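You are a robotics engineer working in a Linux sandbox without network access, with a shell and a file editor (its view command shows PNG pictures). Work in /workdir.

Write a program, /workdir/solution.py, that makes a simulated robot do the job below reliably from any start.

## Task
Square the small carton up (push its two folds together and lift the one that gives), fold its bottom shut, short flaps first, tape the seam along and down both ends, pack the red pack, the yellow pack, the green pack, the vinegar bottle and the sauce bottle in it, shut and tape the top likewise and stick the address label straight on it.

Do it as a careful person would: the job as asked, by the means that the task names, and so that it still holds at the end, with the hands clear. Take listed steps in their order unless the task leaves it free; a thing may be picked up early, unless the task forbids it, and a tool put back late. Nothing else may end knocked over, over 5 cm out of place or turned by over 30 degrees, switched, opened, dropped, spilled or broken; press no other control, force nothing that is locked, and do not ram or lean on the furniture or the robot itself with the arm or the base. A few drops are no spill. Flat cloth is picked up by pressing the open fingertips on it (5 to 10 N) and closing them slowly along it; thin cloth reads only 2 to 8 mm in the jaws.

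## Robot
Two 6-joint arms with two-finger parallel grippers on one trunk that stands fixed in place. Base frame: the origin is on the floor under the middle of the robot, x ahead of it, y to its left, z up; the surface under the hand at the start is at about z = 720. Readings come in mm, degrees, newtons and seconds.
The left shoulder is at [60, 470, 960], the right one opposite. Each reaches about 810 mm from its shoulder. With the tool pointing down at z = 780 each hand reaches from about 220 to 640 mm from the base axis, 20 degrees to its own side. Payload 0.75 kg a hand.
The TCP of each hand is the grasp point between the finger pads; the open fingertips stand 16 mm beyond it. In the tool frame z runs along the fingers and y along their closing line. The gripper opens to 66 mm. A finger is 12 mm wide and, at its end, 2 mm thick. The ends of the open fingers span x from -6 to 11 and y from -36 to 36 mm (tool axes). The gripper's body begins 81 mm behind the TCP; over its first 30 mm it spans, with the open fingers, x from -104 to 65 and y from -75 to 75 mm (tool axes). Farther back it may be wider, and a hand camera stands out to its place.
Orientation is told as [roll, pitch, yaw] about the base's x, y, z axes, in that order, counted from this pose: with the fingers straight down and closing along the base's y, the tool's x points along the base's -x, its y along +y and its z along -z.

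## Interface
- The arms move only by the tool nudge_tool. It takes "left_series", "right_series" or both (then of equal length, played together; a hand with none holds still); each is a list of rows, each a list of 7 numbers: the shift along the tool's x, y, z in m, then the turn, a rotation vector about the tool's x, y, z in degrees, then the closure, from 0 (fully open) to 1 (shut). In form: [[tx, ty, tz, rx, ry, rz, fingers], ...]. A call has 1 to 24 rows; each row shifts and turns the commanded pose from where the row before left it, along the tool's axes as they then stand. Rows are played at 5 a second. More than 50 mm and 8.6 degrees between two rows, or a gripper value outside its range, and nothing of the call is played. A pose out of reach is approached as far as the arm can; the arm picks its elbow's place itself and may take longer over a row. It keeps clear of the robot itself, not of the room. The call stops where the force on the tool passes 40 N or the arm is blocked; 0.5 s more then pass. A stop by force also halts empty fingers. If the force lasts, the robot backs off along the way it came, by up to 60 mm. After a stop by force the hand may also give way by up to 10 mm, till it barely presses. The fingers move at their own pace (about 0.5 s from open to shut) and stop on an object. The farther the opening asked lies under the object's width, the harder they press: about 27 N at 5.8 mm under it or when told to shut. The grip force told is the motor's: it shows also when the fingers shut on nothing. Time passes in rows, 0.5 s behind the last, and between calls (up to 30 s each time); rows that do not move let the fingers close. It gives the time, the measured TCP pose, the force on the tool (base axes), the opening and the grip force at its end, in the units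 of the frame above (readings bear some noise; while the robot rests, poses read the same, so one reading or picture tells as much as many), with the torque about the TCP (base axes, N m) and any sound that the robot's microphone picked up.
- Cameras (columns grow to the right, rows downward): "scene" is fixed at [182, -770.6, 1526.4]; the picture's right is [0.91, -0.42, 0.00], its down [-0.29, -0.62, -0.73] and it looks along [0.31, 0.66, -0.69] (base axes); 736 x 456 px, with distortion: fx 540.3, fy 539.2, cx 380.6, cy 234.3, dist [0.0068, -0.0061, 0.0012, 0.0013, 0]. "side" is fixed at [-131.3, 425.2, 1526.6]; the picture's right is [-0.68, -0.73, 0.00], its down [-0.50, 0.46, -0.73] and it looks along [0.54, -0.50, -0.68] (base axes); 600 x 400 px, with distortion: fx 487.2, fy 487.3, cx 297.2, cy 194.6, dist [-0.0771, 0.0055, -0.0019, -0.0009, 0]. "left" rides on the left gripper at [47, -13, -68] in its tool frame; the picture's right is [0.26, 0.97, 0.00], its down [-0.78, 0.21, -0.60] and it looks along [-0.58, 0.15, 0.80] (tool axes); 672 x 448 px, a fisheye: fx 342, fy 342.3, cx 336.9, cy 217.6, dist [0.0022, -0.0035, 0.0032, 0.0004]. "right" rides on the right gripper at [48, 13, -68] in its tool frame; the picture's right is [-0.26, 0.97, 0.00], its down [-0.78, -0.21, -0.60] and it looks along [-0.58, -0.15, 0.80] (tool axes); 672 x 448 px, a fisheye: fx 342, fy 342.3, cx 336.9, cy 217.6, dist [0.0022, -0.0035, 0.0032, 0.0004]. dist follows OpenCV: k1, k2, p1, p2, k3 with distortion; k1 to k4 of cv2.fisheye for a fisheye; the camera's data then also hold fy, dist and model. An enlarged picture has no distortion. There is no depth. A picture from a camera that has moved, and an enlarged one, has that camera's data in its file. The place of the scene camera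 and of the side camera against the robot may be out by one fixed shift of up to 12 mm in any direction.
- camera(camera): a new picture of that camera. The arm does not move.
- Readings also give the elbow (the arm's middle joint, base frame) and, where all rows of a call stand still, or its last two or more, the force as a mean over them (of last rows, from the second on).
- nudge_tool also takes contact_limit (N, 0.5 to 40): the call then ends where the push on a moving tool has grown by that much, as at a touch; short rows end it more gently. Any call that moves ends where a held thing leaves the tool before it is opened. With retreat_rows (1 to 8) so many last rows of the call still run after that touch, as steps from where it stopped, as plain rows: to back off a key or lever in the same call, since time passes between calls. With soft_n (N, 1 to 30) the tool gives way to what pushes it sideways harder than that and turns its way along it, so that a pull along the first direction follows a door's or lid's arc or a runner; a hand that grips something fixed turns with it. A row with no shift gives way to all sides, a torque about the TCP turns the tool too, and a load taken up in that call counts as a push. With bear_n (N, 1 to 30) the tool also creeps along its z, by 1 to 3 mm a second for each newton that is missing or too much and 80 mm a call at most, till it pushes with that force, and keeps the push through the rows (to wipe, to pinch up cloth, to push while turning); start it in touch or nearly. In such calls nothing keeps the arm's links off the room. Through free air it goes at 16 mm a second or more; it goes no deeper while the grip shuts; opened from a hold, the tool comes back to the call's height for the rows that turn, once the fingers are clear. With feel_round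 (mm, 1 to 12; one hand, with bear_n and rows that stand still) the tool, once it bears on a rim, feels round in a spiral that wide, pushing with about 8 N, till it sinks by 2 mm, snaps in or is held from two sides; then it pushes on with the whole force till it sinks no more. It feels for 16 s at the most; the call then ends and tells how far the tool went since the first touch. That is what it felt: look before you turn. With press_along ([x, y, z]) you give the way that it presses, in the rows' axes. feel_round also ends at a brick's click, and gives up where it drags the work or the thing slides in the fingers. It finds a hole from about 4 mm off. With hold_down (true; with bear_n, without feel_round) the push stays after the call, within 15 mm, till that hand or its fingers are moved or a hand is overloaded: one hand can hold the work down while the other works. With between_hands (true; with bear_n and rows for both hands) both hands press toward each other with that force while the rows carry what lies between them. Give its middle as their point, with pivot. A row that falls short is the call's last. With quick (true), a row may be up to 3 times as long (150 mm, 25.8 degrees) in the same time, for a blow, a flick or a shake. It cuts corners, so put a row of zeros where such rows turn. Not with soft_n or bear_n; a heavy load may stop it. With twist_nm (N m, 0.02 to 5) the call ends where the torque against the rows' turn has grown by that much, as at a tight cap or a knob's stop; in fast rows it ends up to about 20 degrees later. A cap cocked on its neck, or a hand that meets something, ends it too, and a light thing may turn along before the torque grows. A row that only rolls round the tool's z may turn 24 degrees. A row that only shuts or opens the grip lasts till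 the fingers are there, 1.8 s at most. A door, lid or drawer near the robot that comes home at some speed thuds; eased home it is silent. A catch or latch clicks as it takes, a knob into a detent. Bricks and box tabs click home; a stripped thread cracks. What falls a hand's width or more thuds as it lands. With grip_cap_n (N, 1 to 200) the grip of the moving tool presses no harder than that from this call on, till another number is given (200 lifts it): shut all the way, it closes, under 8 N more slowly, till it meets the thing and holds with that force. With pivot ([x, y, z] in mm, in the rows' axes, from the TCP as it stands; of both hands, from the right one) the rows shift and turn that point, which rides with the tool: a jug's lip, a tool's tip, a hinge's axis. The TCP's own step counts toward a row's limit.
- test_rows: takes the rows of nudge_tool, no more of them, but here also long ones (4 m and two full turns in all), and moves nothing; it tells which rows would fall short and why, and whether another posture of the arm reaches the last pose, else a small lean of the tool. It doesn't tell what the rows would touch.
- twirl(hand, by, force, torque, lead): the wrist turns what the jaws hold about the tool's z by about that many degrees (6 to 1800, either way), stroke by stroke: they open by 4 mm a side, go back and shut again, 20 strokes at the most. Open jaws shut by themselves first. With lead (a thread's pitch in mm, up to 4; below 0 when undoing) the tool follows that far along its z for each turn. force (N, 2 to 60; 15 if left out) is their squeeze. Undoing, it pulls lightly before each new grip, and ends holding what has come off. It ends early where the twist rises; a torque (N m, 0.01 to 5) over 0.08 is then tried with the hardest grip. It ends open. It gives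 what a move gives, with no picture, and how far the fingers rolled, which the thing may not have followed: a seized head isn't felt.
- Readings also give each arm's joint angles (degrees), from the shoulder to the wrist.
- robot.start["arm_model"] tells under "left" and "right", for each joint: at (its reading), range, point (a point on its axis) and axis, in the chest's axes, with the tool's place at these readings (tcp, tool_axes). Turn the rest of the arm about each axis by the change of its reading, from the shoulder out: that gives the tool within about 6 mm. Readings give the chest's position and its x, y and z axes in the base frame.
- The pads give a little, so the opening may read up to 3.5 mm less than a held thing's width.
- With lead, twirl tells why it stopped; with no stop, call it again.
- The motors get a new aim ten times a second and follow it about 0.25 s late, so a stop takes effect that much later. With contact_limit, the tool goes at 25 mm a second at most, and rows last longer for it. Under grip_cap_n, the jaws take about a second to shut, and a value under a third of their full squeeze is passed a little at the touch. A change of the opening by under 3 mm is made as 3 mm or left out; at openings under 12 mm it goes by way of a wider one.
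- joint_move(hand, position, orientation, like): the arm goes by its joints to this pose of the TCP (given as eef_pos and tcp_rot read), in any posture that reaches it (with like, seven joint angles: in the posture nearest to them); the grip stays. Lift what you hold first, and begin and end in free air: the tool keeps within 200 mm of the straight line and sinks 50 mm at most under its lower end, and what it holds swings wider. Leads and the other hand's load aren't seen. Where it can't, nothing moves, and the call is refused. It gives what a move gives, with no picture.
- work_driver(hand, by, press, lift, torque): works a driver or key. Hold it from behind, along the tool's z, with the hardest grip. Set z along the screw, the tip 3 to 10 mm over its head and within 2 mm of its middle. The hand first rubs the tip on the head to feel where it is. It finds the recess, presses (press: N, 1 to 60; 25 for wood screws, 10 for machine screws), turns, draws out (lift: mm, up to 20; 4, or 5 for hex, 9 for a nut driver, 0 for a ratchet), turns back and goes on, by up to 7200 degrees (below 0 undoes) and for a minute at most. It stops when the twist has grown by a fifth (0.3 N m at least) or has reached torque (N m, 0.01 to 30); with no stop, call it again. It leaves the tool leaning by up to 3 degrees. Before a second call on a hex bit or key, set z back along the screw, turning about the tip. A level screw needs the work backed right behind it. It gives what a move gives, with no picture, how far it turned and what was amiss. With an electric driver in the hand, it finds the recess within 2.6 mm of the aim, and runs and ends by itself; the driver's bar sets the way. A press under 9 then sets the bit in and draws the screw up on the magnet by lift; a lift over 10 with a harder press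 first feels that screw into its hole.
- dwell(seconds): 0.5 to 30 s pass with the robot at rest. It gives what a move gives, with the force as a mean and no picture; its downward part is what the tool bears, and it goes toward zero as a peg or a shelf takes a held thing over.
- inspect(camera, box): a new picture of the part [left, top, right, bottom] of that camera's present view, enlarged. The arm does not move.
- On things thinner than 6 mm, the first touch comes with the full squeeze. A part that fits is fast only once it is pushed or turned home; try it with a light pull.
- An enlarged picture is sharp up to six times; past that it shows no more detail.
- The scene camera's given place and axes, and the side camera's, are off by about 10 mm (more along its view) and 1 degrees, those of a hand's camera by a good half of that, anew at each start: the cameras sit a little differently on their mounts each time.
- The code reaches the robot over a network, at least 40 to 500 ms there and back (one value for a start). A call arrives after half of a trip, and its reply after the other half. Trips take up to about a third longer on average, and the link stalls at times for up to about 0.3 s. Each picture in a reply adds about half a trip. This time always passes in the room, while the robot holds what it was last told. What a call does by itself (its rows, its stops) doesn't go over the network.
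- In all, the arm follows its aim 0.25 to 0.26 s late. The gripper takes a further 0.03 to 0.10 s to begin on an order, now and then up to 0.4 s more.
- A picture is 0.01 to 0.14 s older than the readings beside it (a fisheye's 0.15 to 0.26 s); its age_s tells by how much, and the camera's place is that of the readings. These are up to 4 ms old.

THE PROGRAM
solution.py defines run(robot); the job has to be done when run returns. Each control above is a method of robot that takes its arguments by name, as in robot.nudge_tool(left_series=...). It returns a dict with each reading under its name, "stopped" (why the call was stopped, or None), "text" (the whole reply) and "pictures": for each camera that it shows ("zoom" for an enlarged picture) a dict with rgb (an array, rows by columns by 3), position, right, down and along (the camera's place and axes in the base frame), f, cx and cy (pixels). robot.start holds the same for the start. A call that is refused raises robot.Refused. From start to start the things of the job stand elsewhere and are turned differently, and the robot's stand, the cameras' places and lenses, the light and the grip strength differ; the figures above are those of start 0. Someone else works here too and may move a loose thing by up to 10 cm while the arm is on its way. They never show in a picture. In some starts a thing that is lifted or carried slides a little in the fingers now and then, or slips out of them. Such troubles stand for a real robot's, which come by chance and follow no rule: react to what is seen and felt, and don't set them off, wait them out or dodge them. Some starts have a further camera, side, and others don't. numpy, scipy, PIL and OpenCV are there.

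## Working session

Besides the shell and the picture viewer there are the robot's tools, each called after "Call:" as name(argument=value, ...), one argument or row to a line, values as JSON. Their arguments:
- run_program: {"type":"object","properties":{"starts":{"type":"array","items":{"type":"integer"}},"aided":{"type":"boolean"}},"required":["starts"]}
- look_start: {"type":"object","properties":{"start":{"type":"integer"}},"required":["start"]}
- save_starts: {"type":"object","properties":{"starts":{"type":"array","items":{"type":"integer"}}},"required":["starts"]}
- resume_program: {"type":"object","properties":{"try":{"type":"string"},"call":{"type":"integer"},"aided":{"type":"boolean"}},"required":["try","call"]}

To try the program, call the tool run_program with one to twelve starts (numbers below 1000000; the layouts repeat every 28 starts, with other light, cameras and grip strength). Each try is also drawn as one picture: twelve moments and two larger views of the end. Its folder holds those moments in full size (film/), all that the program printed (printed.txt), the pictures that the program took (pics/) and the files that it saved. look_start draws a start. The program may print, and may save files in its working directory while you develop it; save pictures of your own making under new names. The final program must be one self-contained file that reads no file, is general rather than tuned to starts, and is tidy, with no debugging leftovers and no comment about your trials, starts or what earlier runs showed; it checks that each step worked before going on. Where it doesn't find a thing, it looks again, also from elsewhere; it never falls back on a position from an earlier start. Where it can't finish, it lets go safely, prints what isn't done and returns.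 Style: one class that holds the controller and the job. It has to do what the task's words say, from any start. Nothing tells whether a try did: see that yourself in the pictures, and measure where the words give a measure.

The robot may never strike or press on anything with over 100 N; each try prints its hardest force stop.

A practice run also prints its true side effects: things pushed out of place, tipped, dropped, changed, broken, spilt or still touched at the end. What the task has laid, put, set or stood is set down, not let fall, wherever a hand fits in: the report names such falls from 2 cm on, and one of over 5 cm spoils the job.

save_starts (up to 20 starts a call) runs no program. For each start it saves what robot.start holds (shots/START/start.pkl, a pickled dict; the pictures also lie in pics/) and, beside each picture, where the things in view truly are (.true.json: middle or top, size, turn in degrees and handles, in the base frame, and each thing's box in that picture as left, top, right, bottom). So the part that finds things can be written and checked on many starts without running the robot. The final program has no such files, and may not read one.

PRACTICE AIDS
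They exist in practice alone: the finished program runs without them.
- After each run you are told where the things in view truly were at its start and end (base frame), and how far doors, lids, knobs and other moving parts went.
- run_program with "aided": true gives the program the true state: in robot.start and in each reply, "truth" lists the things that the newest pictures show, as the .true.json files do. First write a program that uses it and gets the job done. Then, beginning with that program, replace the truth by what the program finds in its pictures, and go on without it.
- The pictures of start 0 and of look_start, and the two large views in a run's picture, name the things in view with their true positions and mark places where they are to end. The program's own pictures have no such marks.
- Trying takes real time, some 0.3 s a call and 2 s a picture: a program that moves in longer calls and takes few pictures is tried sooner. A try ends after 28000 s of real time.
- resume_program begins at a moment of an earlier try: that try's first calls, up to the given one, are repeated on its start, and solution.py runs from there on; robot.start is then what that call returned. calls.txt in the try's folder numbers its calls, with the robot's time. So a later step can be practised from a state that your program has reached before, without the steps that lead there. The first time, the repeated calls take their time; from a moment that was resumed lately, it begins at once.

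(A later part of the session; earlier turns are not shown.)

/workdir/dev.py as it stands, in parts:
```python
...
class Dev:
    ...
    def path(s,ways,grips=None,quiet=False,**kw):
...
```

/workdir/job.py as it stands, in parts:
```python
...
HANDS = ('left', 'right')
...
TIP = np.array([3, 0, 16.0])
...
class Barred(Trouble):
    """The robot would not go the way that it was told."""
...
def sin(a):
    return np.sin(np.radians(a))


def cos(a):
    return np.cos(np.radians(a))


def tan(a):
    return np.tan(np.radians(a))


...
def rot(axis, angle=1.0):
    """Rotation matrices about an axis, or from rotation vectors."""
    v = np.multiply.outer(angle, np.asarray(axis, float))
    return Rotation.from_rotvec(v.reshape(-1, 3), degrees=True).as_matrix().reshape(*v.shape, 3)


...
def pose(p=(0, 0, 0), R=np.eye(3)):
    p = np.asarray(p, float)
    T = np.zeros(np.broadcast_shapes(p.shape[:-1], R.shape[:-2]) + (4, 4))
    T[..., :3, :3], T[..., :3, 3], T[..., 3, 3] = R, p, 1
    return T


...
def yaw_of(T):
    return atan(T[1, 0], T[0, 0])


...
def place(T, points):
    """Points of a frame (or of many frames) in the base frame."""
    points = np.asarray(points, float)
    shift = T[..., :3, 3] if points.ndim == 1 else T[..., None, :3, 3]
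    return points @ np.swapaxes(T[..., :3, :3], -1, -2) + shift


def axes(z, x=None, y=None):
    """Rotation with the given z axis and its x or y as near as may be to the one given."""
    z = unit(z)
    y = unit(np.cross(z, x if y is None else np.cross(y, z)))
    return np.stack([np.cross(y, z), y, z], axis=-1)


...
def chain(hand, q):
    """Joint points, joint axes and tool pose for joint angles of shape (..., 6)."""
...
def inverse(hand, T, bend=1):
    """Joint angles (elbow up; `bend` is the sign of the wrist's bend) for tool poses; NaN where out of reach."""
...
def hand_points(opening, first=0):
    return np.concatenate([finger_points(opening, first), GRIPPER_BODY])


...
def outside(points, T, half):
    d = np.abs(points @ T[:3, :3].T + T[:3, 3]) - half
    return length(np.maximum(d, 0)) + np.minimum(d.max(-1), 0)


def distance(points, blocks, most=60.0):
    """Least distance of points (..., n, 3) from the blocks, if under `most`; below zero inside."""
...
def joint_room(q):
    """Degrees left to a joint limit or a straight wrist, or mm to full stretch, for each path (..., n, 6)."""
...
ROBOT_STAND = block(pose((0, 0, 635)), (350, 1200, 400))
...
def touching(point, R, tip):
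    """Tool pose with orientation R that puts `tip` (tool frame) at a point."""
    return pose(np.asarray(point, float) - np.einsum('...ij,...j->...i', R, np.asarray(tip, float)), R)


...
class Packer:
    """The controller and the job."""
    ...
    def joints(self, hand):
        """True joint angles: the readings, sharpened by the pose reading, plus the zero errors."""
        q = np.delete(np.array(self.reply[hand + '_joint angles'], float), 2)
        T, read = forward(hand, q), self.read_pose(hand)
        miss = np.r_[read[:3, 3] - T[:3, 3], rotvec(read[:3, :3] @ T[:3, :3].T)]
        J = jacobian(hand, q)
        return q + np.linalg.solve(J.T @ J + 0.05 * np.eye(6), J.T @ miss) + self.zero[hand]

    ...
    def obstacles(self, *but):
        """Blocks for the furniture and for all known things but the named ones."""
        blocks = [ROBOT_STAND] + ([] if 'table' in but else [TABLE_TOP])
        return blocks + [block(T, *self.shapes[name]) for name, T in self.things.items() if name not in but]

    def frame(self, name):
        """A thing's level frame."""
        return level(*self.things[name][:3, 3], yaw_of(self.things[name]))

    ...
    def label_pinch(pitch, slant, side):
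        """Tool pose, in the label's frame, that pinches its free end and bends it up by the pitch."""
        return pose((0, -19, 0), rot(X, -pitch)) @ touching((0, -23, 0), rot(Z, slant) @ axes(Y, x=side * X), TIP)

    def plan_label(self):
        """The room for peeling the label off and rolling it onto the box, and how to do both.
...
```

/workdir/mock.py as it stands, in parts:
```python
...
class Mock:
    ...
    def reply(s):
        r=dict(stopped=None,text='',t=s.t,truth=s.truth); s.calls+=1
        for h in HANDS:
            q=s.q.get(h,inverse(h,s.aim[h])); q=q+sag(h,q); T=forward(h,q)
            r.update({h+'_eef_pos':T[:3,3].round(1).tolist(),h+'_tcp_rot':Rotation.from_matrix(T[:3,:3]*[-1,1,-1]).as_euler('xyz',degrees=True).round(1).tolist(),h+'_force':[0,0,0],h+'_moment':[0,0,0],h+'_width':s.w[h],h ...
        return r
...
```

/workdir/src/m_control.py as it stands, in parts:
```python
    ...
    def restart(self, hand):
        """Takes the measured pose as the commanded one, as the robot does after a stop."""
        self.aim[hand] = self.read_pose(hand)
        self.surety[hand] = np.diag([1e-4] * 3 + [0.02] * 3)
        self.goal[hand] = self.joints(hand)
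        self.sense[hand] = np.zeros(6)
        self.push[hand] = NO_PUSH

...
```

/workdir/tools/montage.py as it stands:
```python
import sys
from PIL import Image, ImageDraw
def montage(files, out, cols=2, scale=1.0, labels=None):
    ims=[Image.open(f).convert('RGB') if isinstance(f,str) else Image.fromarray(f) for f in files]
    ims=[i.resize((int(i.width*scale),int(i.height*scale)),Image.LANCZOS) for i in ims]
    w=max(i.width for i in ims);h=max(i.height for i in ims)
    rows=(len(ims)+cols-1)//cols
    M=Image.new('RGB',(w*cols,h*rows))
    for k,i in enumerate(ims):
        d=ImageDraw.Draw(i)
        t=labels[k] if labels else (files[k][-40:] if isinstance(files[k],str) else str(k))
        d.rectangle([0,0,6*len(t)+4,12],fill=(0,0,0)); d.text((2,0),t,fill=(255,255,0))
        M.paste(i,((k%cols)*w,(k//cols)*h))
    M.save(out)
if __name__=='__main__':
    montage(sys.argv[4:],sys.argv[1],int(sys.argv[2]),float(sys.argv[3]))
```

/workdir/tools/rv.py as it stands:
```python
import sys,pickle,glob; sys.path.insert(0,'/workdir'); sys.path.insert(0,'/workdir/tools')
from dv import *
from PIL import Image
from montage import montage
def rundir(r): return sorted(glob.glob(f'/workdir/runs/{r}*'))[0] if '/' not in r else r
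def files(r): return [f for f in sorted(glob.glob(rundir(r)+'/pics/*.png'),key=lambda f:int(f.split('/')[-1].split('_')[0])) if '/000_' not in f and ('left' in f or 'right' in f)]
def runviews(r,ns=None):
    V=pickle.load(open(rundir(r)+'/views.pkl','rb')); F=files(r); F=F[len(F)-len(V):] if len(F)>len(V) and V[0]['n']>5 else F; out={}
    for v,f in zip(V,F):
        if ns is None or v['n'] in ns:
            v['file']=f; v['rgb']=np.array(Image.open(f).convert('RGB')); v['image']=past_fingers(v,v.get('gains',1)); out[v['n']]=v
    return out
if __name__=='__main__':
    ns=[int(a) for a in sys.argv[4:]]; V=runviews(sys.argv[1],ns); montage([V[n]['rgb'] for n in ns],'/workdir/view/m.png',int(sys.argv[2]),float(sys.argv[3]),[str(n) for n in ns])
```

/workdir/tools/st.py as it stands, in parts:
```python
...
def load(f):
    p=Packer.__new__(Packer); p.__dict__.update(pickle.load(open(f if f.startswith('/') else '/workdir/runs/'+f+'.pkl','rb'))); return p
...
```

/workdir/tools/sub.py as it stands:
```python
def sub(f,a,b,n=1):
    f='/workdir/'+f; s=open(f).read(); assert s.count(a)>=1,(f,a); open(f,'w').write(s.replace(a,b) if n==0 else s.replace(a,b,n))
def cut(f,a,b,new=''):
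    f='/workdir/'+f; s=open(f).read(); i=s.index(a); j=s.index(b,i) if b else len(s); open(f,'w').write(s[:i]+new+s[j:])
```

```bash
cd /workdir; cat > /tmp/b.py <<'E'
import sys,pickle,glob,os
sys.path.insert(0,'/workdir'); os.environ['MOCK']='1'
import numpy as np, mock
from job import *
np.set_printoptions(precision=1,suppress=True,linewidth=170)
S=pickle.load(open('runs/107_start205/s14.pkl','rb')); p=Packer(mock.Mock(0)); p.__dict__.update({k:v for k,v in S.items() if k[0]!='_'})
for h in HANDS: print(h,p.goal[h],p.joints(h),p.bias[h],p.reply[h+'_force'])
print({k:(v[:3,3].round(),round(yaw_of(v))) for k,v in p.things.items()})
V=pickle.load(open('runs/107_start205/views.pkl','rb'))
for v in V[-6:]: print(v['n'],v['hand'],v['joints'],v['tool'][:3,3])
dabs=[p.frame('box') @ touching((u, 33, 70), axes(-Z + Y * tan(10), x=-X), TIP) for u in (0,-50,50)]
print(inverse('right',np.array(dabs)))
E
python3 /tmp/b.py; ls runs/107_start205/pics | tail -8; sed -n 985,1034p runs/107_start205/calls.txt | tr '\n' ';'; cat runs/107_start205/printed.txt | tail; cat src/m_sight.py | sed -n 1,200p | grep -n "def "
```

```text
left [ 25. -15. 100.   0.  95.  25.] [ 25.  -15.6 100.4  -0.   95.   25.4] [ 0.1 -0.1 -0.2 -0.1  0.   0.1] [0.7, 0.1, -0.2]
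right [28.1 26.4 64.2 36.3 92.8 40.3] [ 29.5  59.6   7.6  42.8 124.9  61.3] [ 0.  -0.1 -0.3 -0.1  0.1  0. ] [17.2, 11.2, 7.1]
{'far side': (array([228.,   0., 720.]), 7), 'card': (array([ 635., -214.,  726.]), 4), 'card top': (array([ 635., -214.,  726.]), 4), 'tray': (array([405., 361., 719.]), 23), 'label': (array([ 461., -309.,  797.]), -85), 'feeder': (array([ 488., -306.,  722.]), -85), 'box': (array([386., -99., 796.]), -37), 'gun': (array([ 508., -478.,  723.]), 10)}
959 right [  43.1   -8.2  149.4 -107.8   32.2   43.9] [ 374.1 -314.9  920.3]
961 right [  43.2   -8.2  149.3 -107.7   32.2   43.9] [ 374.3 -314.2  920.6]
969 right [ 31.5  48.4  47.   45.  102.5 161.2] [419.6 -87.6 952.8]
982 right [ 26.6  57.4  36.7  43.9 106.7 158.5] [ 462.8 -119.9  917. ]
987 right [ 26.5  62.2  13.7  49.7 119.1 172.9] [ 463.5 -120.   987.6]
1027 right [ 29.5  59.7   7.6  42.7 124.8  61.4] [ 446.4 -123.3 1020.4]
[[48.3 31.7 78.8  1.  59.5 84.6]
 [54.2 31.4 79.4 -0.2 59.2 91. ]
 [42.6 33.  76.5  2.1 60.6 78.4]]
991_left.json
991_left.png
992_right.json
992_right.png
996_right.json
996_right.png
999_right.json
999_right.png
985 1506.8 s nudge_tool;986 1507.7 s nudge_tool;987 1507.9 s camera;988 1512.8 s nudge_tool;989 1513.7 s nudge_tool;990 1514.7 s nudge_tool;991 1515.6 s nudge_tool;992 1516.5 s nudge_tool;993 1517.8 s nudge_tool;994 1518.8 s nudge_tool;995 1519.7 s nudge_tool;996 1520.6 s nudge_tool;997 1521.5 s nudge_tool;998 1523.1 s nudge_tool;999 1524.4 s nudge_tool;1000 1525.7 s nudge_tool;1001 1526.6 s nudge_tool;1002 1528.2 s nudge_tool;1003 1529.5 s nudge_tool;1004 1530.8 s nudge_tool;1005 1531.8 s nudge_tool;1006 1533.3 s nudge_tool;1007 1534.6 s nudge_tool;1008 1536.0 s nudge_tool;1009 1536.9 s nudge_tool;1010 1538.4 s nudge_tool;1011 1539.8 s nudge_tool;1012 1541.1 s nudge_tool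;1013 1542.4 s nudge_tool;1014 1544.0 s nudge_tool;1015 1545.3 s nudge_tool;1016 1546.6 s nudge_tool;1017 1547.5 s nudge_tool;1018 1549.1 s nudge_tool;1019 1550.4 s nudge_tool;1020 1551.7 s nudge_tool;1021 1552.7 s nudge_tool;1022 1554.2 s nudge_tool;1023 1555.5 s nudge_tool;1024 1556.9 s nudge_tool;1025 1559.2 s nudge_tool;1026 1560.2 s nudge_tool;1027 1560.4 s camera;1028 1563.2 s nudge_tool;1029 1564.6 s nudge_tool;1030 1567.0 s nudge_tool;1031 1569.5 s nudge_tool;1032 1570.7 s nudge_tool;1033 1573.2 s nudge_tool;1034 1574.4 s nudge_tool;3:    def photos(self, *hands):
8:    def view_of(self, hand, picture):
18:    def locate(self, view, slack=0.0):
26:    def calibrate(self, views):
69:    def apply_calibration(self, views, state):
85:    def finger_misses(self, view, reach):
95:    def viewpoint(self, hand, target, away, bearing, height):
112:    def look(self, target, away, bearings, height):
```

View /workdir/runs/107_start205/film.png

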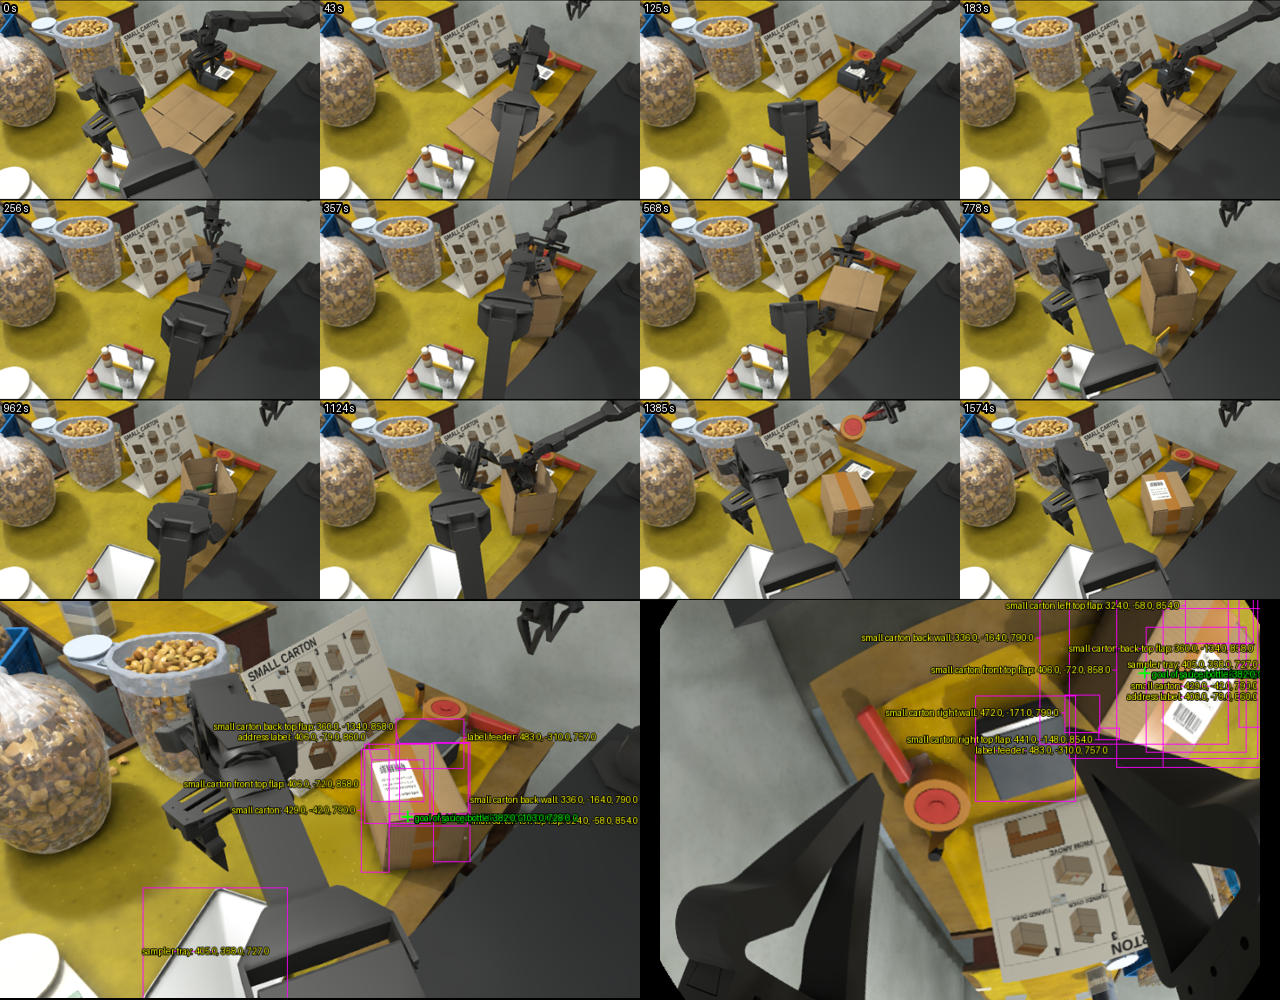

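```bash
cd /workdir; cat > /tmp/c.py <<'E'
import sys,pickle,glob,os
sys.path.insert(0,'/workdir'); os.environ['MOCK']='1'
import numpy as np, mock
from job import *
np.set_printoptions(precision=0,suppress=True,linewidth=190)
for d in sys.argv[1:]:
    S=pickle.load(open(f'runs/{d}/s13.pkl','rb')); self=Packer(mock.Mock(0)); self.__dict__.update({k:v for k,v in S.items() if k[0]!='_'})
    print(d,{k:(v[:2,3].round().tolist(),round(yaw_of(v))) for k,v in self.things.items()})
    box, label, blocks = self.frame('box'), self.things['label'], self.obstacles('label')
    peel = pose([(0, 0, -9), (0, 0, 0), (0, -6, 16), (0, -18, 42), (0, -30, 70), (0, -36, 100)])
    roll = pose([(0, 76 - 76 * cos(a), 76 * sin(a) + 1.5 + 30 * (a > 50)) for a in (51, 50, 40, 30, 20, 10, 0)])
    places = [pose((0, w, 70), rot(Z, yaw)) for w in (33, -33) for yaw in (90,)]
    for slant, side in itertools.product((0, -20, 20, -40, 40, -60, 60), (1, -1)):
        tk=[];ly=[]
        for bend,pitch in itertools.product((1,-1),(25, 34, 43)):
            way, opening = peel @ self.label_pinch(pitch, slant, side), 76 * sin(pitch) - 18 * cos(pitch) + 16
            way = np.concatenate([[way[0] @ pose(-35 * Z)], way])
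            tk.append((round(float(2*joint_room(inverse('right',label@way,bend)))),round(distance(place(label@way,hand_points(opening,18)),blocks).min())))
        for at, pitch, bend in itertools.product(places, (34, 42), (1,)):
            way = at @ roll @ self.label_pinch(pitch, slant, side)
            way = np.concatenate([way, [way[-1] @ pose(-35 * Z)]])
            ly.append((round(float(2*joint_room(inverse('right',box@way,bend)))),round(distance(place(box@way,hand_points(32,18)),blocks).min())))
        print(slant,side,'take',*tk,'  lay',*ly)
E
python3 /tmp/c.py 107_start201 107_start212 107_start208 107_start200
```

```text
107_start201 {'far side': ([174.0, 0.0], 6), 'card': ([603.0, -274.0], 7), 'card top': ([603.0, -274.0], 7), 'tray': ([375.0, 251.0], 92), 'label': ([342.0, -374.0], -80), 'feeder': ([370.0, -369.0], -80), 'box': ([370.0, -132.0], -42), 'gun': ([461.0, -515.0], 13)}
0 1 take (-5, -45) (1, -20) (8, -9) (-5, -45) (1, -20) (-467, -9)   lay (37, 4) (32, 10) (54, 4) (47, 10)
0 -1 take (-7, -44) (0, -19) (-463, -8) (-7, -44) (0, -19) (7, -8)   lay (41, 4) (50, 10) (60, 4) (66, 10)
-20 1 take (23, -44) (27, -25) (34, -10) (23, -44) (27, -25) (25, -10)   lay (59, 1) (53, 7) (73, 1) (66, 7)
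-20 -1 take (21, -45) (25, -24) (22, -11) (21, -45) (25, -24) (32, -11)   lay (67, 1) (75, 7) (84, 1) (93, 7)
20 1 take (-9, -35) (0, -20) (-466, -4) (-9, -35) (0, -20) (9, -4)   lay (-198, -15) (-198, -1) (17, 1) (24, 7)
20 -1 take (-7, -33) (1, -20) (10, -5) (-7, -33) (1, -20) (-469, -5)   lay (-198, -18) (-198, -2) (16, 1) (23, 7)
-40 1 take (51, -34) (54, -28) (58, -13) (50, -34) (54, -28) (38, -13)   lay (83, -3) (86, 3) (97, -2) (90, 3)
-40 -1 take (49, -37) (52, -26) (38, -15) (49, -37) (52, -26) (56, -15)   lay (82, -3) (86, 3) (96, -2) (91, 3)
40 1 take (16, -10) (21, -8) (25, 0) (16, -10) (21, -8) (28, 0)   lay (-198, -43) (-198, -33) (-198, -3) (-198, 3)
40 -1 take (19, -5) (23, -4) (30, 1) (19, -5) (23, -4) (28, 1)   lay (-198, -45) (-198, -35) (-198, -3) (-198, 3)
-60 1 take (53, -25) (60, -10) (66, -8) (28, -25) (30, -10) (32, -8)   lay (78, -15) (66, -9) (72, -8) (69, -3)
-60 -1 take (55, -23) (62, -13) (43, -11) (28, -23) (30, -13) (31, -11)   lay (78, -15) (66, -9) (74, -8) (71, -3)
60 1 take (44, -8) (46, -2) (45, 3) (44, -8) (46, -2) (49, 3)   lay (-198, -28) (-198, -19) (-198, -15) (-198, -9)
60 -1 take (46, -22) (48, -22) (52, -21) (45, -22) (48, -22) (46, -21)   lay (-198, -23) (-198, -14) (-198, -15) (-198, -9)
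107_start212 {'far side': ([324.0, 0.0], 6), 'card': ([750.0, -238.0], 6), 'card top': ([750.0, -238.0], 6), 'tray': ([499.0, 368.0], 53), 'label': ([599.0, -320.0], -93), 'feeder': ([627.0, -321.0], -93), 'box': ([429.0, -146.0], -42), 'gun': ([607.0, -465.0], 11)}
0 1 take (60, -40) (38, -20) (25, -1) (60, -40) (38, -20) (-495, -1)   lay (-3, 4) (12, 10) (42, 4) (45, 10)
0 -1 take (59, -19) (37, -16) (-494, -2) (59, -19) (37, -16) (24, -2)   lay (-198, 4) (2, 10) (41, 4) (50, 10)
-20 1 take (55, -50) (62, -42) (66, -30) (55, -50) (25, -42) (-510, -30)   lay (51, 1) (49, 7) (68, 1) (65, 7)
-20 -1 take (56, -40) (25, -30) (-510, -21) (56, -40) (63, -30) (67, -21)   lay (49, 1) (57, 7) (68, 1) (77, 7)
20 1 take (-7, -2) (9, -2) (-449, 15) (49, -2) (17, -2) (-4, 15)   lay (-198, 1) (-198, 7) (-198, 1) (-198, 7)
20 -1 take (-3, 4) (12, 4) (-2, 13) (49, 4) (18, 4) (-455, 13)   lay (-198, 1) (-198, 7) (-198, 1) (-198, 7)
-40 1 take (35, -56) (40, -50) (42, -48) (35, -56) (11, -50) (-514, -48)   lay (69, -3) (76, 3) (83, -2) (92, 3)
-40 -1 take (37, -53) (12, -47) (-514, -44) (37, -53) (42, -47) (44, -44)   lay (68, -3) (75, 3) (83, -2) (91, 3)
40 1 take (59, 4) (46, 12) (-3, 21) (59, 4) (62, 12) (55, 21)   lay (-198, -2) (-198, 3) (-198, -3) (-198, 3)
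40 -1 take (58, 5) (63, 12) (56, 19) (58, 5) (46, 12) (-2, 19)   lay (-198, -2) (-198, 3) (-198, -3) (-198, 3)
-60 1 take (5, -61) (7, -57) (7, -65) (5, -61) (-1, -57) (-3, -65)   lay (76, -15) (74, -9) (88, -8) (83, -3)
-60 -1 take (8, -61) (0, -57) (-5, -63) (8, -61) (10, -57) (10, -63)   lay (76, -15) (74, -9) (88, -8) (83, -3)
60 1 take (43, -17) (30, -9) (1, -4) (43, -17) (48, -9) (50, -4)   lay (-198, -8) (-198, -3) (-198, -15) (-198, -9)
60 -1 take (42, -21) (46, -18) (49, -18) (42, -21) (30, -18) (1, -18)   lay (-198, -8) (-198, -3) (-198, -15) (-198, -9)
107_start208 {'far side': ([206.0, 0.0], 7), 'card': ([652.0, -383.0], 7), 'card top': ([652.0, -383.0], 7), 'tray': ([366.0, 220.0], 122), 'label': ([469.0, -452.0], -91), 'feeder': ([497.0, -453.0], -91), 'box': ([373.0, -144.0], -41), 'gun': ([506.0, -614.0], 13)}
0 1 take (9, 29) (10, 33) (-2, 37) (29, 29) (23, 33) (-2, 37)   lay (39, 4) (35, 10) (56, 4) (51, 10)
0 -1 take (6, 29) (6, 33) (-5, 37) (28, 29) (22, 33) (-5, 37)   lay (40, 4) (49, 10) (56, 4) (63, 10)
-20 1 take (45, 25) (52, 30) (61, 33) (45, 25) (52, 30) (11, 33)   lay (61, 1) (56, 7) (75, 1) (69, 7)
-20 -1 take (43, 25) (51, 30) (10, 33) (43, 25) (51, 30) (60, 33)   lay (67, 1) (75, 7) (83, 1) (92, 7)
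20 1 take (34, 25) (42, 30) (5, 33) (34, 25) (42, 30) (42, 33)   lay (-198, 1) (-198, 7) (14, 1) (21, 7)
20 -1 take (35, 25) (44, 30) (44, 33) (35, 25) (44, 30) (7, 33)   lay (-198, 1) (-198, 7) (13, 1) (21, 7)
-40 1 take (65, -2) (75, -8) (82, -8) (65, -2) (50, -8) (19, -8)   lay (83, -3) (90, 3) (96, -2) (96, 3)
-40 -1 take (66, 20) (50, 25) (18, 29) (66, 20) (75, 25) (82, 29)   lay (82, -3) (90, 3) (95, -2) (96, 3)
40 1 take (55, 17) (53, 25) (18, 29) (55, 17) (62, 25) (70, 29)   lay (-198, -2) (-198, 3) (-198, -3) (-198, 3)
40 -1 take (57, 4) (64, 11) (72, 18) (57, 4) (54, 11) (19, 18)   lay (-198, -2) (-198, 3) (-198, -3) (-198, 3)
-60 1 take (48, -24) (54, -24) (58, -23) (37, -24) (41, -24) (21, -23)   lay (83, -15) (71, -9) (74, -8) (71, -3)
-60 -1 take (50, -14) (46, -9) (21, -10) (37, -14) (41, -9) (42, -10)   lay (83, -15) (71, -9) (76, -8) (73, -3)
60 1 take (53, -5) (50, 0) (24, 6) (47, -5) (51, 0) (54, 6)   lay (-198, -8) (-198, -3) (-198, -15) (-198, -9)
60 -1 take (51, -19) (57, -19) (62, -19) (47, -19) (50, -19) (24, -19)   lay (-198, -8) (-198, -3) (-198, -15) (-198, -9)
107_start200 {'far side': ([222.0, 0.0], 6), 'card': ([660.0, -287.0], 7), 'card top': ([660.0, -287.0], 7), 'tray': ([514.0, 253.0], 78), 'label': ([437.0, -370.0], -75), 'feeder': ([464.0, -363.0], -75), 'box': ([373.0, -129.0], -43), 'gun': ([494.0, -524.0], 9)}
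0 1 take (-8, 29) (-8, 33) (-118, 37) (21, 29) (14, 33) (-202, 37)   lay (34, 4) (29, 10) (52, 4) (45, 10)
0 -1 take (-8, 29) (-8, 33) (-105, 37) (21, 29) (14, 33) (-215, 37)   lay (40, 4) (49, 10) (60, 4) (66, 10)
-20 1 take (33, 25) (41, 30) (52, 33) (33, 25) (41, 30) (4, 33)   lay (57, 1) (51, 7) (71, 1) (64, 7)
-20 -1 take (32, 25) (40, 30) (2, 33) (32, 25) (40, 30) (50, 33)   lay (68, 1) (75, 7) (85, 1) (94, 7)
20 1 take (32, 18) (40, 30) (2, 33) (32, 18) (40, 30) (50, 33)   lay (-198, 1) (-198, 7) (16, 1) (23, 7)
20 -1 take (33, 25) (41, 30) (52, 33) (33, 25) (41, 30) (4, 33)   lay (-198, 1) (-198, 7) (15, 1) (22, 7)
-40 1 take (58, 12) (64, 7) (71, 1) (58, 12) (52, 7) (19, 1)   lay (84, -3) (85, 3) (98, -2) (89, 3)
-40 -1 take (56, 16) (51, 25) (18, 29) (56, 16) (62, 25) (70, 29)   lay (83, -3) (85, 3) (97, -2) (90, 3)
40 1 take (56, 4) (51, 12) (18, 14) (56, 4) (62, 12) (70, 14)   lay (-198, -2) (-198, 3) (-198, -3) (-198, 3)
40 -1 take (58, 3) (64, 8) (72, 9) (58, 3) (52, 8) (19, 9)   lay (-198, -2) (-198, 3) (-198, -3) (-198, 3)
-60 1 take (53, -33) (59, -38) (64, -42) (41, -33) (44, -38) (25, -42)   lay (76, -15) (64, -9) (72, -8) (69, -3)
-60 -1 take (55, 9) (50, 5) (24, -1) (41, 9) (44, 5) (46, -1)   lay (76, -15) (64, -9) (74, -8) (71, -3)
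60 1 take (55, -22) (50, -17) (24, -4) (40, -22) (44, -17) (46, -4)   lay (-198, -8) (-198, -3) (-198, -15) (-198, -9)
60 -1 take (53, -27) (59, -21) (64, -18) (40, -27) (44, -21) (25, -18)   lay (-198, -8) (-198, -3) (-198, -15) (-198, -9)
```

```bash
cd /workdir; cat > /tmp/d.py <<'E'
import sys,pickle,glob,os
sys.path.insert(0,'/workdir'); os.environ['MOCK']='1'
import numpy as np, mock
from job import *
np.set_printoptions(precision=0,suppress=True,linewidth=190)
seen=set()
for d in sorted(glob.glob('runs/*_start*'))[::-1]:
    if not os.path.exists(d+'/s13.pkl'): continue
    k=int(d.split('start')[1])%28
    S=pickle.load(open(d+'/s13.pkl','rb')); self=Packer(mock.Mock(0)); self.__dict__.update({k:v for k,v in S.items() if k[0]!='_'})
    if 'label' not in self.things: continue
    log=open(d+'/log.txt').read(); l=[x for x in log.split('\n') if x.startswith('label (')]
    room,(way,bend,op),lay=self.plan_label()
    q=inverse('right',self.things['label']@way,bend); W=chain('right',q)[0][:,3]
    print(d[5:],k,self.things['label'][:2,3],round(yaw_of(self.things['label'])),self.things['box'][:2,3],l[:1],self.dbg,bend,'wrist',round(outside(W,*ROBOT_STAND).min()),W[0],'body' in log,'BARRED' in log)
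E
python3 /tmp/d.py; grep -l "robot's body" runs/*/log.txt
```

```text
107_start212 16 [ 599. -320.] -93 [ 429. -146.] ['label (40, -1, 22, 9, 55)'] (40, -1, 19, 9, 55) 1 wrist 261 [ 417. -475.  933.] False False
107_start211 15 [ 458. -373.] -83 [ 372. -150.] ['label (0, 1, 23, 16, 44)'] (0, 1, 22, 16, 44) 1 wrist 107 [ 214. -400.  938.] False False
107_start210 14 [ 453. -324.] -82 [358. -85.] ['label (0, 1, 33, 16, 44)'] (0, 1, 33, 16, 44) 1 wrist 106 [ 209. -355.  940.] False False
107_start208 12 [ 469. -452.] -91 [ 373. -144.] ['label (0, 1, 22, 16, 44)'] (0, 1, 23, 16, 44) -1 wrist 114 [ 223. -443.  939.] False True
107_start206 10 [ 493. -362.] -72 [ 374. -135.] ['label (0, 1, 22, 16, 44)'] (0, 1, 23, 16, 44) -1 wrist 132 [ 257. -434.  938.] False False
107_start205 9 [ 462. -308.] -84 [386. -99.] ['label (0, 1, 33, 16, 44)'] (0, 1, 33, 16, 44) 1 wrist 111 [ 217. -330.  941.] False False
107_start202 6 [ 555. -376.] -94 [ 385. -161.] ['label (20, 1, 24, 13, 44)'] (20, 1, 23, 13, 44) 1 wrist 170 [ 316. -444.  929.] False False
107_start201 5 [ 342. -374.] -80 [ 370. -132.] ['label (40, 1, 2, 9, 55)'] (0, -1, 0, 16, 44) 1 wrist 84 [ 100. -418.  938.] False False
107_start200 4 [ 437. -370.] -75 [ 373. -129.] ['label (0, 1, 21, 16, 32)'] (0, 1, 21, 16, 32) -1 wrist 66 [ 178. -436.  907.] True True
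107_start198 2 [ 547. -365.] -78 [ 386. -147.] ['label (0, 1, 23, 16, 32)'] (0, 1, 21, 16, 32) -1 wrist 130 [ 286. -418.  902.] False True
107_start196 0 [ 460. -412.] -84 [ 387. -162.] ['label (0, 1, 20, 16, 44)'] (0, 1, 21, 16, 44) -1 wrist 109 [ 216. -434.  939.] False False
106_start195 27 [ 531. -360.] -102 [ 427. -132.] ['label (0, -1, 20, 16, 32)'] (0, -1, 19, 16, 32) 1 wrist 117 [ 269. -309.  905.] False False
106_start190 22 [ 515. -477.] -83 [ 373. -145.] ['label (0, 1, 25, 16, 44)'] (0, 1, 27, 16, 44) 1 wrist 142 [ 271. -506.  940.] False False
106_start163 23 [ 459. -469.] -94 [ 385. -167.] ['label (0, 1, 25, 16, 44)'] (0, 1, 26, 16, 44) -1 wrist 106 [ 214. -448.  936.] False False
106_start158 18 [ 474. -411.] -91 [ 386. -161.] ['label (0, 1, 30, 16, 44)'] (0, 1, 32, 16, 44) 1 wrist 120 [ 229. -404.  943.] False False
106_start153 13 [ 440. -326.] -86 [357. -88.] ['label (0, 1, 33, 16, 44)'] (0, 1, 33, 16, 44) 1 wrist 94 [ 195. -340.  935.] False False
106_start148 8 [ 389. -461.] -94 [ 342. -178.] ['label (-20, 1, 22, 13, 55)'] (-20, 1, 20, 13, 55) 1 wrist 107 [ 187. -359.  958.] False False
106_start143 3 [ 456. -382.] -83 [ 371. -149.] ['label (0, 1, 20, 16, 44)'] (0, 1, 19, 16, 44) 1 wrist 105 [ 211. -407.  937.] False False
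102_start25 25 [ 438. -268.] -93 [415. -70.] [] (0, 1, 33, 16, 44) 1 wrist 97 [ 193. -251.  940.] False False
102_start21 21 [ 485. -481.] -87 [ 367. -175.] [] (0, 1, 22, 16, 44) -1 wrist 123 [ 239. -489.  940.] False False
102_start16 16 [ 599. -321.] -92 [ 429. -147.] [] (40, -1, 17, 9, 55) 1 wrist 262 [ 418. -478.  933.] False False
102_start11 11 [ 461. -367.] -85 [ 400. -146.] [] (0, 1, 32, 16, 44) 1 wrist 110 [ 216. -388.  940.] False False
102_start1 1 [ 462. -332.] -83 [357. -87.] [] (0, 1, 33, 16, 44) 1 wrist 111 [ 218. -359.  939.] False False
100_start7 7 [ 456. -358.] -86 [ 373. -132.] [] (0, 1, 33, 16, 44) 1 wrist 106 [ 211. -372.  939.] False False
runs/015_start9/log.txt
runs/106_start177/log.txt
runs/107_start200/log.txt
```

```bash
cd /workdir; cp -r src /tmp/src_107; python3 - <<'E'
import sys; sys.path.insert(0,'tools')
from sub import *
sub('src/m_control.py',"            self.goal[hand] = self.joints(hand)\n            raise Barred(refusal) from None","            print('   REFUSED',hand,self.joints(hand),q,refusal)  # dev\n            self.goal[hand] = self.joints(hand)\n            raise Barred(refusal) from None")
E
tools/sol <<'E'
@guard
def run(robot): Dev(robot,'/workdir/runs/107_start208/s13.pkl').go(tries=1,last=14)
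E
cat tools/mockall.sh; cat tools/mocksum.py; nproc
```

```text
#!/bin/bash
cd /workdir; mkdir -p /tmp/ml; export OMP_NUM_THREADS=1 OPENBLAS_NUM_THREADS=1
echo $@ | tr ' ' '\n' | xargs -P2 -I{} sh -c 'python3 mock.py {} > /tmp/ml/{}.txt 2>&1'
import sys,re
for k in sys.argv[1:]:
    L=open(f'/tmp/ml/{k}.txt').read().split('\n'); o=[]
    for l in L:
        if l.startswith('station ['): o.append('S'+re.sub(r'[\s.]+',' ',l[8:]))
        if l.startswith('carry'): m=re.match(r'carry \[.*?\] (\S+) (\S+)',l); o.append(f'c{m[1]}:{m[2]}')
        if l.startswith('plan'): o.append('P'+l.split()[1])
        if 'relay' in l and 'at call' not in l: o.append(l.split('relay')[1].split()[0][0]+l.split('relay')[1].split()[1])
        if l.startswith(('GIVEN','Trace','Trouble','While')) or 'Error' in l or 'at call' in l: o.append(l[:110].replace('GIVEN UP ','').strip()) if 'at call' not in l else 0
        if l.startswith('== end'): o.append('OK '+l.split()[-1])
    print(k,*o)
2
```

Call:
resume_program(
  try="107_start208",
  call=983,
  aided=true,
)

```text
start 208: the program ran to its end; ended at 1528 s after 41 calls; force stops 0; side effects: post label is still touched; picture: runs/108_start208/film.png
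truly, at the start (base frame, mm): small carton middle [363.0, -131.0, 722.0], turned -68.0 degrees; red pack middle [285.0, 213.0, 782.0], turned -61.0 degrees; small carton inside top [306.0, -154.0, 798.0], turned -68.0 degrees; yellow pack middle [348.0, 252.0, 782.0], turned -58.0 degrees; green pack middle [412.0, 292.0, 782.0], turned -55.0 degrees; vinegar bottle middle [360.0, 148.0, 772.0], turned -58.0 degrees; sauce bottle middle [437.0, 195.0, 772.0], turned -58.0 degrees; address label middle [467.0, -456.0, 795.0], turned -92.0 degrees; sampler tray middle [369.0, 218.0, 727.0], turned -58.0 degrees; small carton left bottom flap middle [255.0, -136.0, 728.0], turned to 0.0 degrees (shut 90.0, open 0.0); small carton left wall middle [350.0, -98.0, 728.0], turned to 2.0 degrees (shut 90.0, open 0.0); small carton front bottom flap middle [265.0, -170.0, 722.0], turned to 0.0 degrees (shut 90.0, open 0.0); small carton back bottom flap middle [320.0, -309.0, 731.0], turned to 0.0 degrees (shut 90.0, open 0.0); small carton back wall middle [419.0, -270.0, 731.0], turned to 178.0 degrees (shut 90.0, open 0.0); bench scale tare button middle [524.0, 429.0, 747.0], slid to -0.0 (shut 0.0, open 2.0); small carton left top flap middle [446.0, -60.0, 728.0], turned to 0.0 degrees (shut 90.0, open 0.0)
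truly, at the end (base frame, mm): small carton middle [423.0, -89.0, 790.0], turned -42.0 degrees; red pack middle [323.0, -121.0, 783.0], turned -136.0 degrees; small carton inside top [372.0, -147.0, 728.0], turned -42.0 degrees; yellow pack middle [365.0, -155.0, 780.0], turned -131.0 degrees; green pack middle [405.0, -193.0, 783.0], turned -128.0 degrees; vinegar bottle middle [392.0, -95.0, 769.0], turned -130.0 degrees; sauce bottle middle [422.0, -119.0, 769.0], turned 51.0 degrees; address label middle [486.0, -425.0, 1102.0], turned -85.0 degrees; small carton right top flap middle [427.0, -197.0, 854.0], turned to 89.9 degrees (shut 90.0, open 0.0); small carton back top flap middle [347.0, -177.0, 858.0], turned to 90.2 degrees (shut 90.0, open 0.0); label feeder middle [493.0, -456.0, 757.0], turned -92.0 degrees; sampler tray middle [370.0, 218.0, 727.0], turned -58.0 degrees; small carton right wall middle [456.0, -222.0, 790.0], turned to 89.1 degrees (shut 90.0, open 0.0); bench scale tare button middle [524.0, 429.0, 747.0], slid to -0.0 (shut 0.0, open 2.0); small carton front top flap middle [397.0, -118.0, 858.0], turned to 90.3 degrees (shut 90.0, open 0.0); bench scale power button middle [524.0, 458.0, 747.0], slid to -0.0 (shut 0.0, open 2.0)
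truly, parts that move: small carton left bottom flap turns from 90 (shut) to 0 (open) degrees: 0 at the start, 0 to 98.7 on the way, 89.7 at the end; small carton left wall turns from 90 (shut) to 0 (open) degrees: 2 at the start, 2 to 135 on the way, 89.1 at the end; small carton front bottom flap turns from 90 (shut) to 0 (open) degrees: 0 at the start, 0 to 90.3 on the way, 90 at the end; small carton back bottom flap turns from 90 (shut) to 0 (open) degrees: 0 at the start, 0 to 90.3 on the way, 90 at the end; small carton back wall turns from 90 (shut) to 0 (open) degrees: 178 at the start, 45 to 178 on the way, 90.9 at the end; bench scale tare button slides from 0 (shut) to 2 (open) mm: -0 at the start, -0 to -0 on the way, -0 at the end; small carton left top flap turns from 90 (shut) to 0 (open) degrees: 0 at the start, 0 to 101.5 on the way, 89.9 at the end; bench scale power button slides from 0 (shut) to 2 (open) mm: -0 at the start, -0 to -0 on the way, -0 at the end
```

```bash
cd /workdir; cat runs/108_start208/log.txt | cut -c1-330
```

```text
== 13 sticking the label on call 983 t 1464 cpu 3
   saw label [987, 990] 0.41 at [ 469 -453  796] -91 moved [ 0.3 -0.1  1.3] -0.0 err [2.2 3.4 1.3] 0.5
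label (0, 1, 23, 16, 44)
   leap right 992 [  7.1  -8.5 153.6  21.4 -17.1 -96.3] [-0.1 -0.2  0.3 -0.6 -0.2  0.2]
   saw label [1000] 0.48 at [ 470 -452  797] -92 moved [1.1 0.4 0.3] -0.1 err [3.3 3.8 1.5] 0.4
      1006 shut [ 2.8 -1.2  9.5] yaw 1 tilt 2 [795.0, 818.0] r e[-0.6 -2.2  0.1] w0.0
      1012 off [  2.  -45.3  87.5] yaw 0 tilt 45 [846.0, 923.0] r e[-1.1  1.3  4.9] w0.0
bed 0.11
   REFUSED right [ 11.9 -30.4 129.  146.8 -15.4 120.4] [ 16.  -12.2 111.3 119.   16.3 129.9] it found no way there; nothing moved
   BARRED 1020
   REFUSED right [ 11.9 -30.4 129.  146.8 -15.4 120.4] [ 15.6 -25.6 122.2 108.4  13.3  97.1] it found no way there; nothing moved
   BARRED 1020
   REFUSED right [ 11.9 -30.4 129.  146.8 -15.4 120.4] [ 15.3 -28.1 121.6 108.2  13.5 101.5] it found no way there; nothing moved
   BARRED 1020
   REFUSED right [ 11.9 -30.4 129.  146.8 -15.4 120.4] [ 24.  -36.7 122.8 104.1  13.1  93.3] it found no way there; nothing moved
   BARRED 1020
   at call 1020 in travel < lay_label < stick_label
GIVEN UP sticking the label on no clear way for the right arm
FAILED sticking the label on
```

```bash
cd /workdir; python3 - <<'E'
import pickle,numpy as np
S=pickle.load(open('runs/107_start213/sx.pkl','rb'))
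print(S['reply']['text'][:1500]); print(S['_T'].get('red tape gun'))
E
grep -h "   grip " runs/10[2-7]_start*/log.txt | awk '{print}' | tr -s ' ' | cut -c1-70 | paste - - - | head -40; python3 tools/rv.py runs/107_start213 3 0.6 252 342 441 2>&1 | tail -1; ls runs/107_start213/film
```

```text
t: 849.7
left_eef_pos: [350.8, -63.8, 954.1]
left_tcp_rot: [-6.3, -41.1, -36.5]
left_force: [-0.1, 0.0, 3.2]
left_moment: [0.04, 0.11, -0.06]
left_width: 42.0
left_gripper_force: 0.1
left_joint angles: [65.6, 28.6, 0.0, 79.1, -22.9, 34.7, 41.1]
left_elbow: [141.2, 292.0, 1194.8]
right_eef_pos: [441.4, -183.5, 1060.2]
right_tcp_rot: [-4.0, -47.7, 48.5]
right_force: [0.3, 0.4, -0.7]
right_moment: [0.09, -0.03, 0.0]
right_width: 0.0
right_gripper_force: 19.5
right_joint angles: [34.2, -4.0, 0.0, 107.3, 13.3, 29.9, -21.2]
right_elbow: [92.0, -448.0, 1262.9]
left joints allow a turn about the tool's z of: [210.0, -130.0]
right joints allow a turn about the tool's z of: [190.0, -150.0]
chest position: [-0.1, 0.0, 959.9]
chest axes: [[1.0, 0.0, 0.0001], [0.0, 1.0, -0.0001], [-0.0001, 0.0001, 1.0]]
heard: thud
stops so far: 1, the hardest at 40 N
stopped in row 3 (right hand): the held thing left the tool; the commanded pose is now the measured one
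{'name': 'red tape gun', 'centre': [498.0, -204.0, 1021.0], 'size': [307.0, 125.0, 58.0], 'yaw': -91.0, 'tilt': 83, 'foot_top_z': [859.0, 1183.0], 'handles': [[486.0, -176.0, 1111.0]]}
 grip 0.18 [ 3.4 -0.1 9.6] [ 0.1 -2.4 0. ]	 grip 0.17 [ 2.7 -0. 8.7] [ 0. -2.9 0. ]	 grip 0.25 [-1.4 -0.3 10.5] [ 0.2 -3.2 0. ]
 grip 0.23 [-0.8 -0.2 8. ] [ 0.2 -1.6 0. ]	 grip 0.27 [ 4.4 -0.5 0.6] [ 0.1 1. -0.1]	 grip 0.27 [ 5.3 -0.3 -2.7] [ 0.2 1.4 -0. ]
 grip 0.24 [-5.2 -0.3 10.2] [ 0. -3. -0.1]	 grip 0.24 [-2.9 -0.2 10. ] [-0. -3.7 -0. ]	 grip 0.24 [-3.7 -0.3 13. ] [ 0.1 -3.7 -0. ]
 grip 0.27 [ 3.8 -0.2 -1. ] [ 0. 0.8 -0. ]	 grip 0.26 [ 0.5 -0.3 4.5] [ 0.1 -1. -0. ]	 grip 0.26 [-0.7 -0.3 6.1] [ 0.1 -1.5 -0. ]
 grip 0.29 [-1.6 -0.1 -2.1] [0.1 1.5 0. ]	 grip 0.30 [ 0.3 0. -8.5] [-0.1 2.8 -0. ]	 grip 0.29 [ 0.7 -0.3 -8.1] [ 0.1 2.8 -0. ]
 grip 0.24 [ 0.9 -0.1 13.4] [-0. -3.2 -0. ]	 grip 0.23 [-0.5 -0.3 11.2] [ 0.1 -2. 0. ]	 grip 0.27 [-1. -0.2 -3.7] [ 0.1 1.8 -0. ]
 grip 0.28 [ 1.6 -0.1 -2.6] [ 0.1 1.1 -0. ]	 grip 0.27 [ 0.6 -0.1 -6.9] [ 0. 2.1 -0. ]	 grip 0.21 [-4.3 -0.3 10.4] [ 0. -2.9 -0.1]
 grip 0.31 [-0.7 -0.7 -1.1] [ 0.2 1.1 -0.1]	 grip 0.25 [ 1.6 -0.1 4.7] [0.1 0.3 0. ]	 grip 0.29 [-1.6 -0.5 6.9] [ 0.3 -1.9 0.1]
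 grip 0.27 [ 0.4 -0.6 -6.4] [ 0.2 2.2 -0. ]	 grip 0.21 [ 1.7 -0.1 7.5] [ 0.2 -1.3 0. ]	 grip 0.22 [ 0.7 -0.1 9.5] [ 0.1 -2.7 0. ]
 grip 0.25 [-0.9 0. 11. ] [ 0. -2.9 0. ]	 grip 0.24 [-1.4 -0. 11.8] [ 0. -3.9 0. ]	 grip 0.30 [ 2. -0.7 3.6] [ 0.3 0.8 -0. ]
 grip 0.26 [ 3.1 -0.5 2.1] [ 0.2 0.7 -0. ]	 grip 0.27 [ 1.9 -0.1 5.9] [-0. -1.3 -0. ]	 grip 0.27 [-4.1 0.1 9.4] [-0.1 -1.9 0. ]
 grip 0.24 [-2.7 0.2 8. ] [-0.1 -1.7 0. ]	 grip 0.26 [1.9 0. 0.7] [-0.1 1. -0. ]	 grip 0.27 [ 2. -0. -2.3] [-0. 1.7 -0. ]
 grip 0.24 [-1.3 -0.1 8.1] [ 0.1 -2.7 0. ]	 grip 0.22 [-0.2 -0.1 11.9] [ 0.1 -3.2 0. ]	 grip 0.25 [-0.3 -0.4 -6.4] [ 0.1 1.9 -0. ]
 grip 0.24 [ 1.1 -0.5 -5.1] [ 0.2 1.4 -0. ]	 grip 0.24 [-3.8 -0.1 3.4] [-0. -0.3 0. ]	 grip 0.25 [-2.7 -0.1 3.7] [ 0. -0.1 0. ]
 grip 0.23 [-2. -0.1 9.3] [ 0.1 -3.1 -0. ]	 grip 0.23 [-2.1 -0.2 5.7] [ 0.1 -2. -0. ]	 grip 0.26 [-1.3 -0.4 -2.2] [ 0.5 0.8 -0. ]
 grip 0.22 [-2.6 -0.1 3.7] [ 0.2 -1.2 0. ]	 grip 0.22 [-1.2 0.1 10.7] [-0.1 -3.2 0. ]	 grip 0.23 [1.1 0.1 7.7] [-0.1 -2.6 0. ]
 grip 0.27 [-1.4 -0.3 9.4] [ 0.1 -2.6 -0. ]	 grip 0.21 [ -3.3 -0.2 -20.9] [ 0.1 0.7 -0. ]	 grip 0.26 [-0.9 -0.4 6.6] [ 0.1 -2.3 -0. ]
 grip 0.24 [-0.2 -0.2 9.6] [ 0.1 -2.8 0. ]	 grip 0.30 [ 1.1 -0. -4.4] [-0. 1.7 -0. ]	 grip 0.30 [ 0.6 -0.1 -3.5] [-0.1 1.5 -0. ]
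 grip 0.28 [-0.6 -0.1 -3.8] [-0.1 1.7 -0. ]	 grip 0.28 [-2.5 -0.4 -5.1] [ 0.1 1.8 -0. ]	 grip 0.28 [-3.4 -0.6 -6.5] [ 0.2 2.4 -0. ]
 grip 0.27 [-1.1 0.1 2.1] [-0.1 0.7 -0. ]	 grip 0.24 [-3.6 -0. 8.3] [ 0. -2.3 0. ]	 grip 0.27 [-3.8 -0.6 0.3] [ 0.2 1.2 -0. ]
 grip 0.30 [-0.5 -0.5 -2.3] [ 0.1 1.1 -0. ]	 grip 0.24 [-5.8 -0.2 3.7] [ 0. -9.6 -0. ]	
KeyError: 252
00_0s.png
01_34s.png
02_94s.png
03_131s.png
04_162s.png
05_206s.png
06_266s.png
07_334s.png
08_417s.png
09_580s.png
10_716s.png
11_850s.png
```

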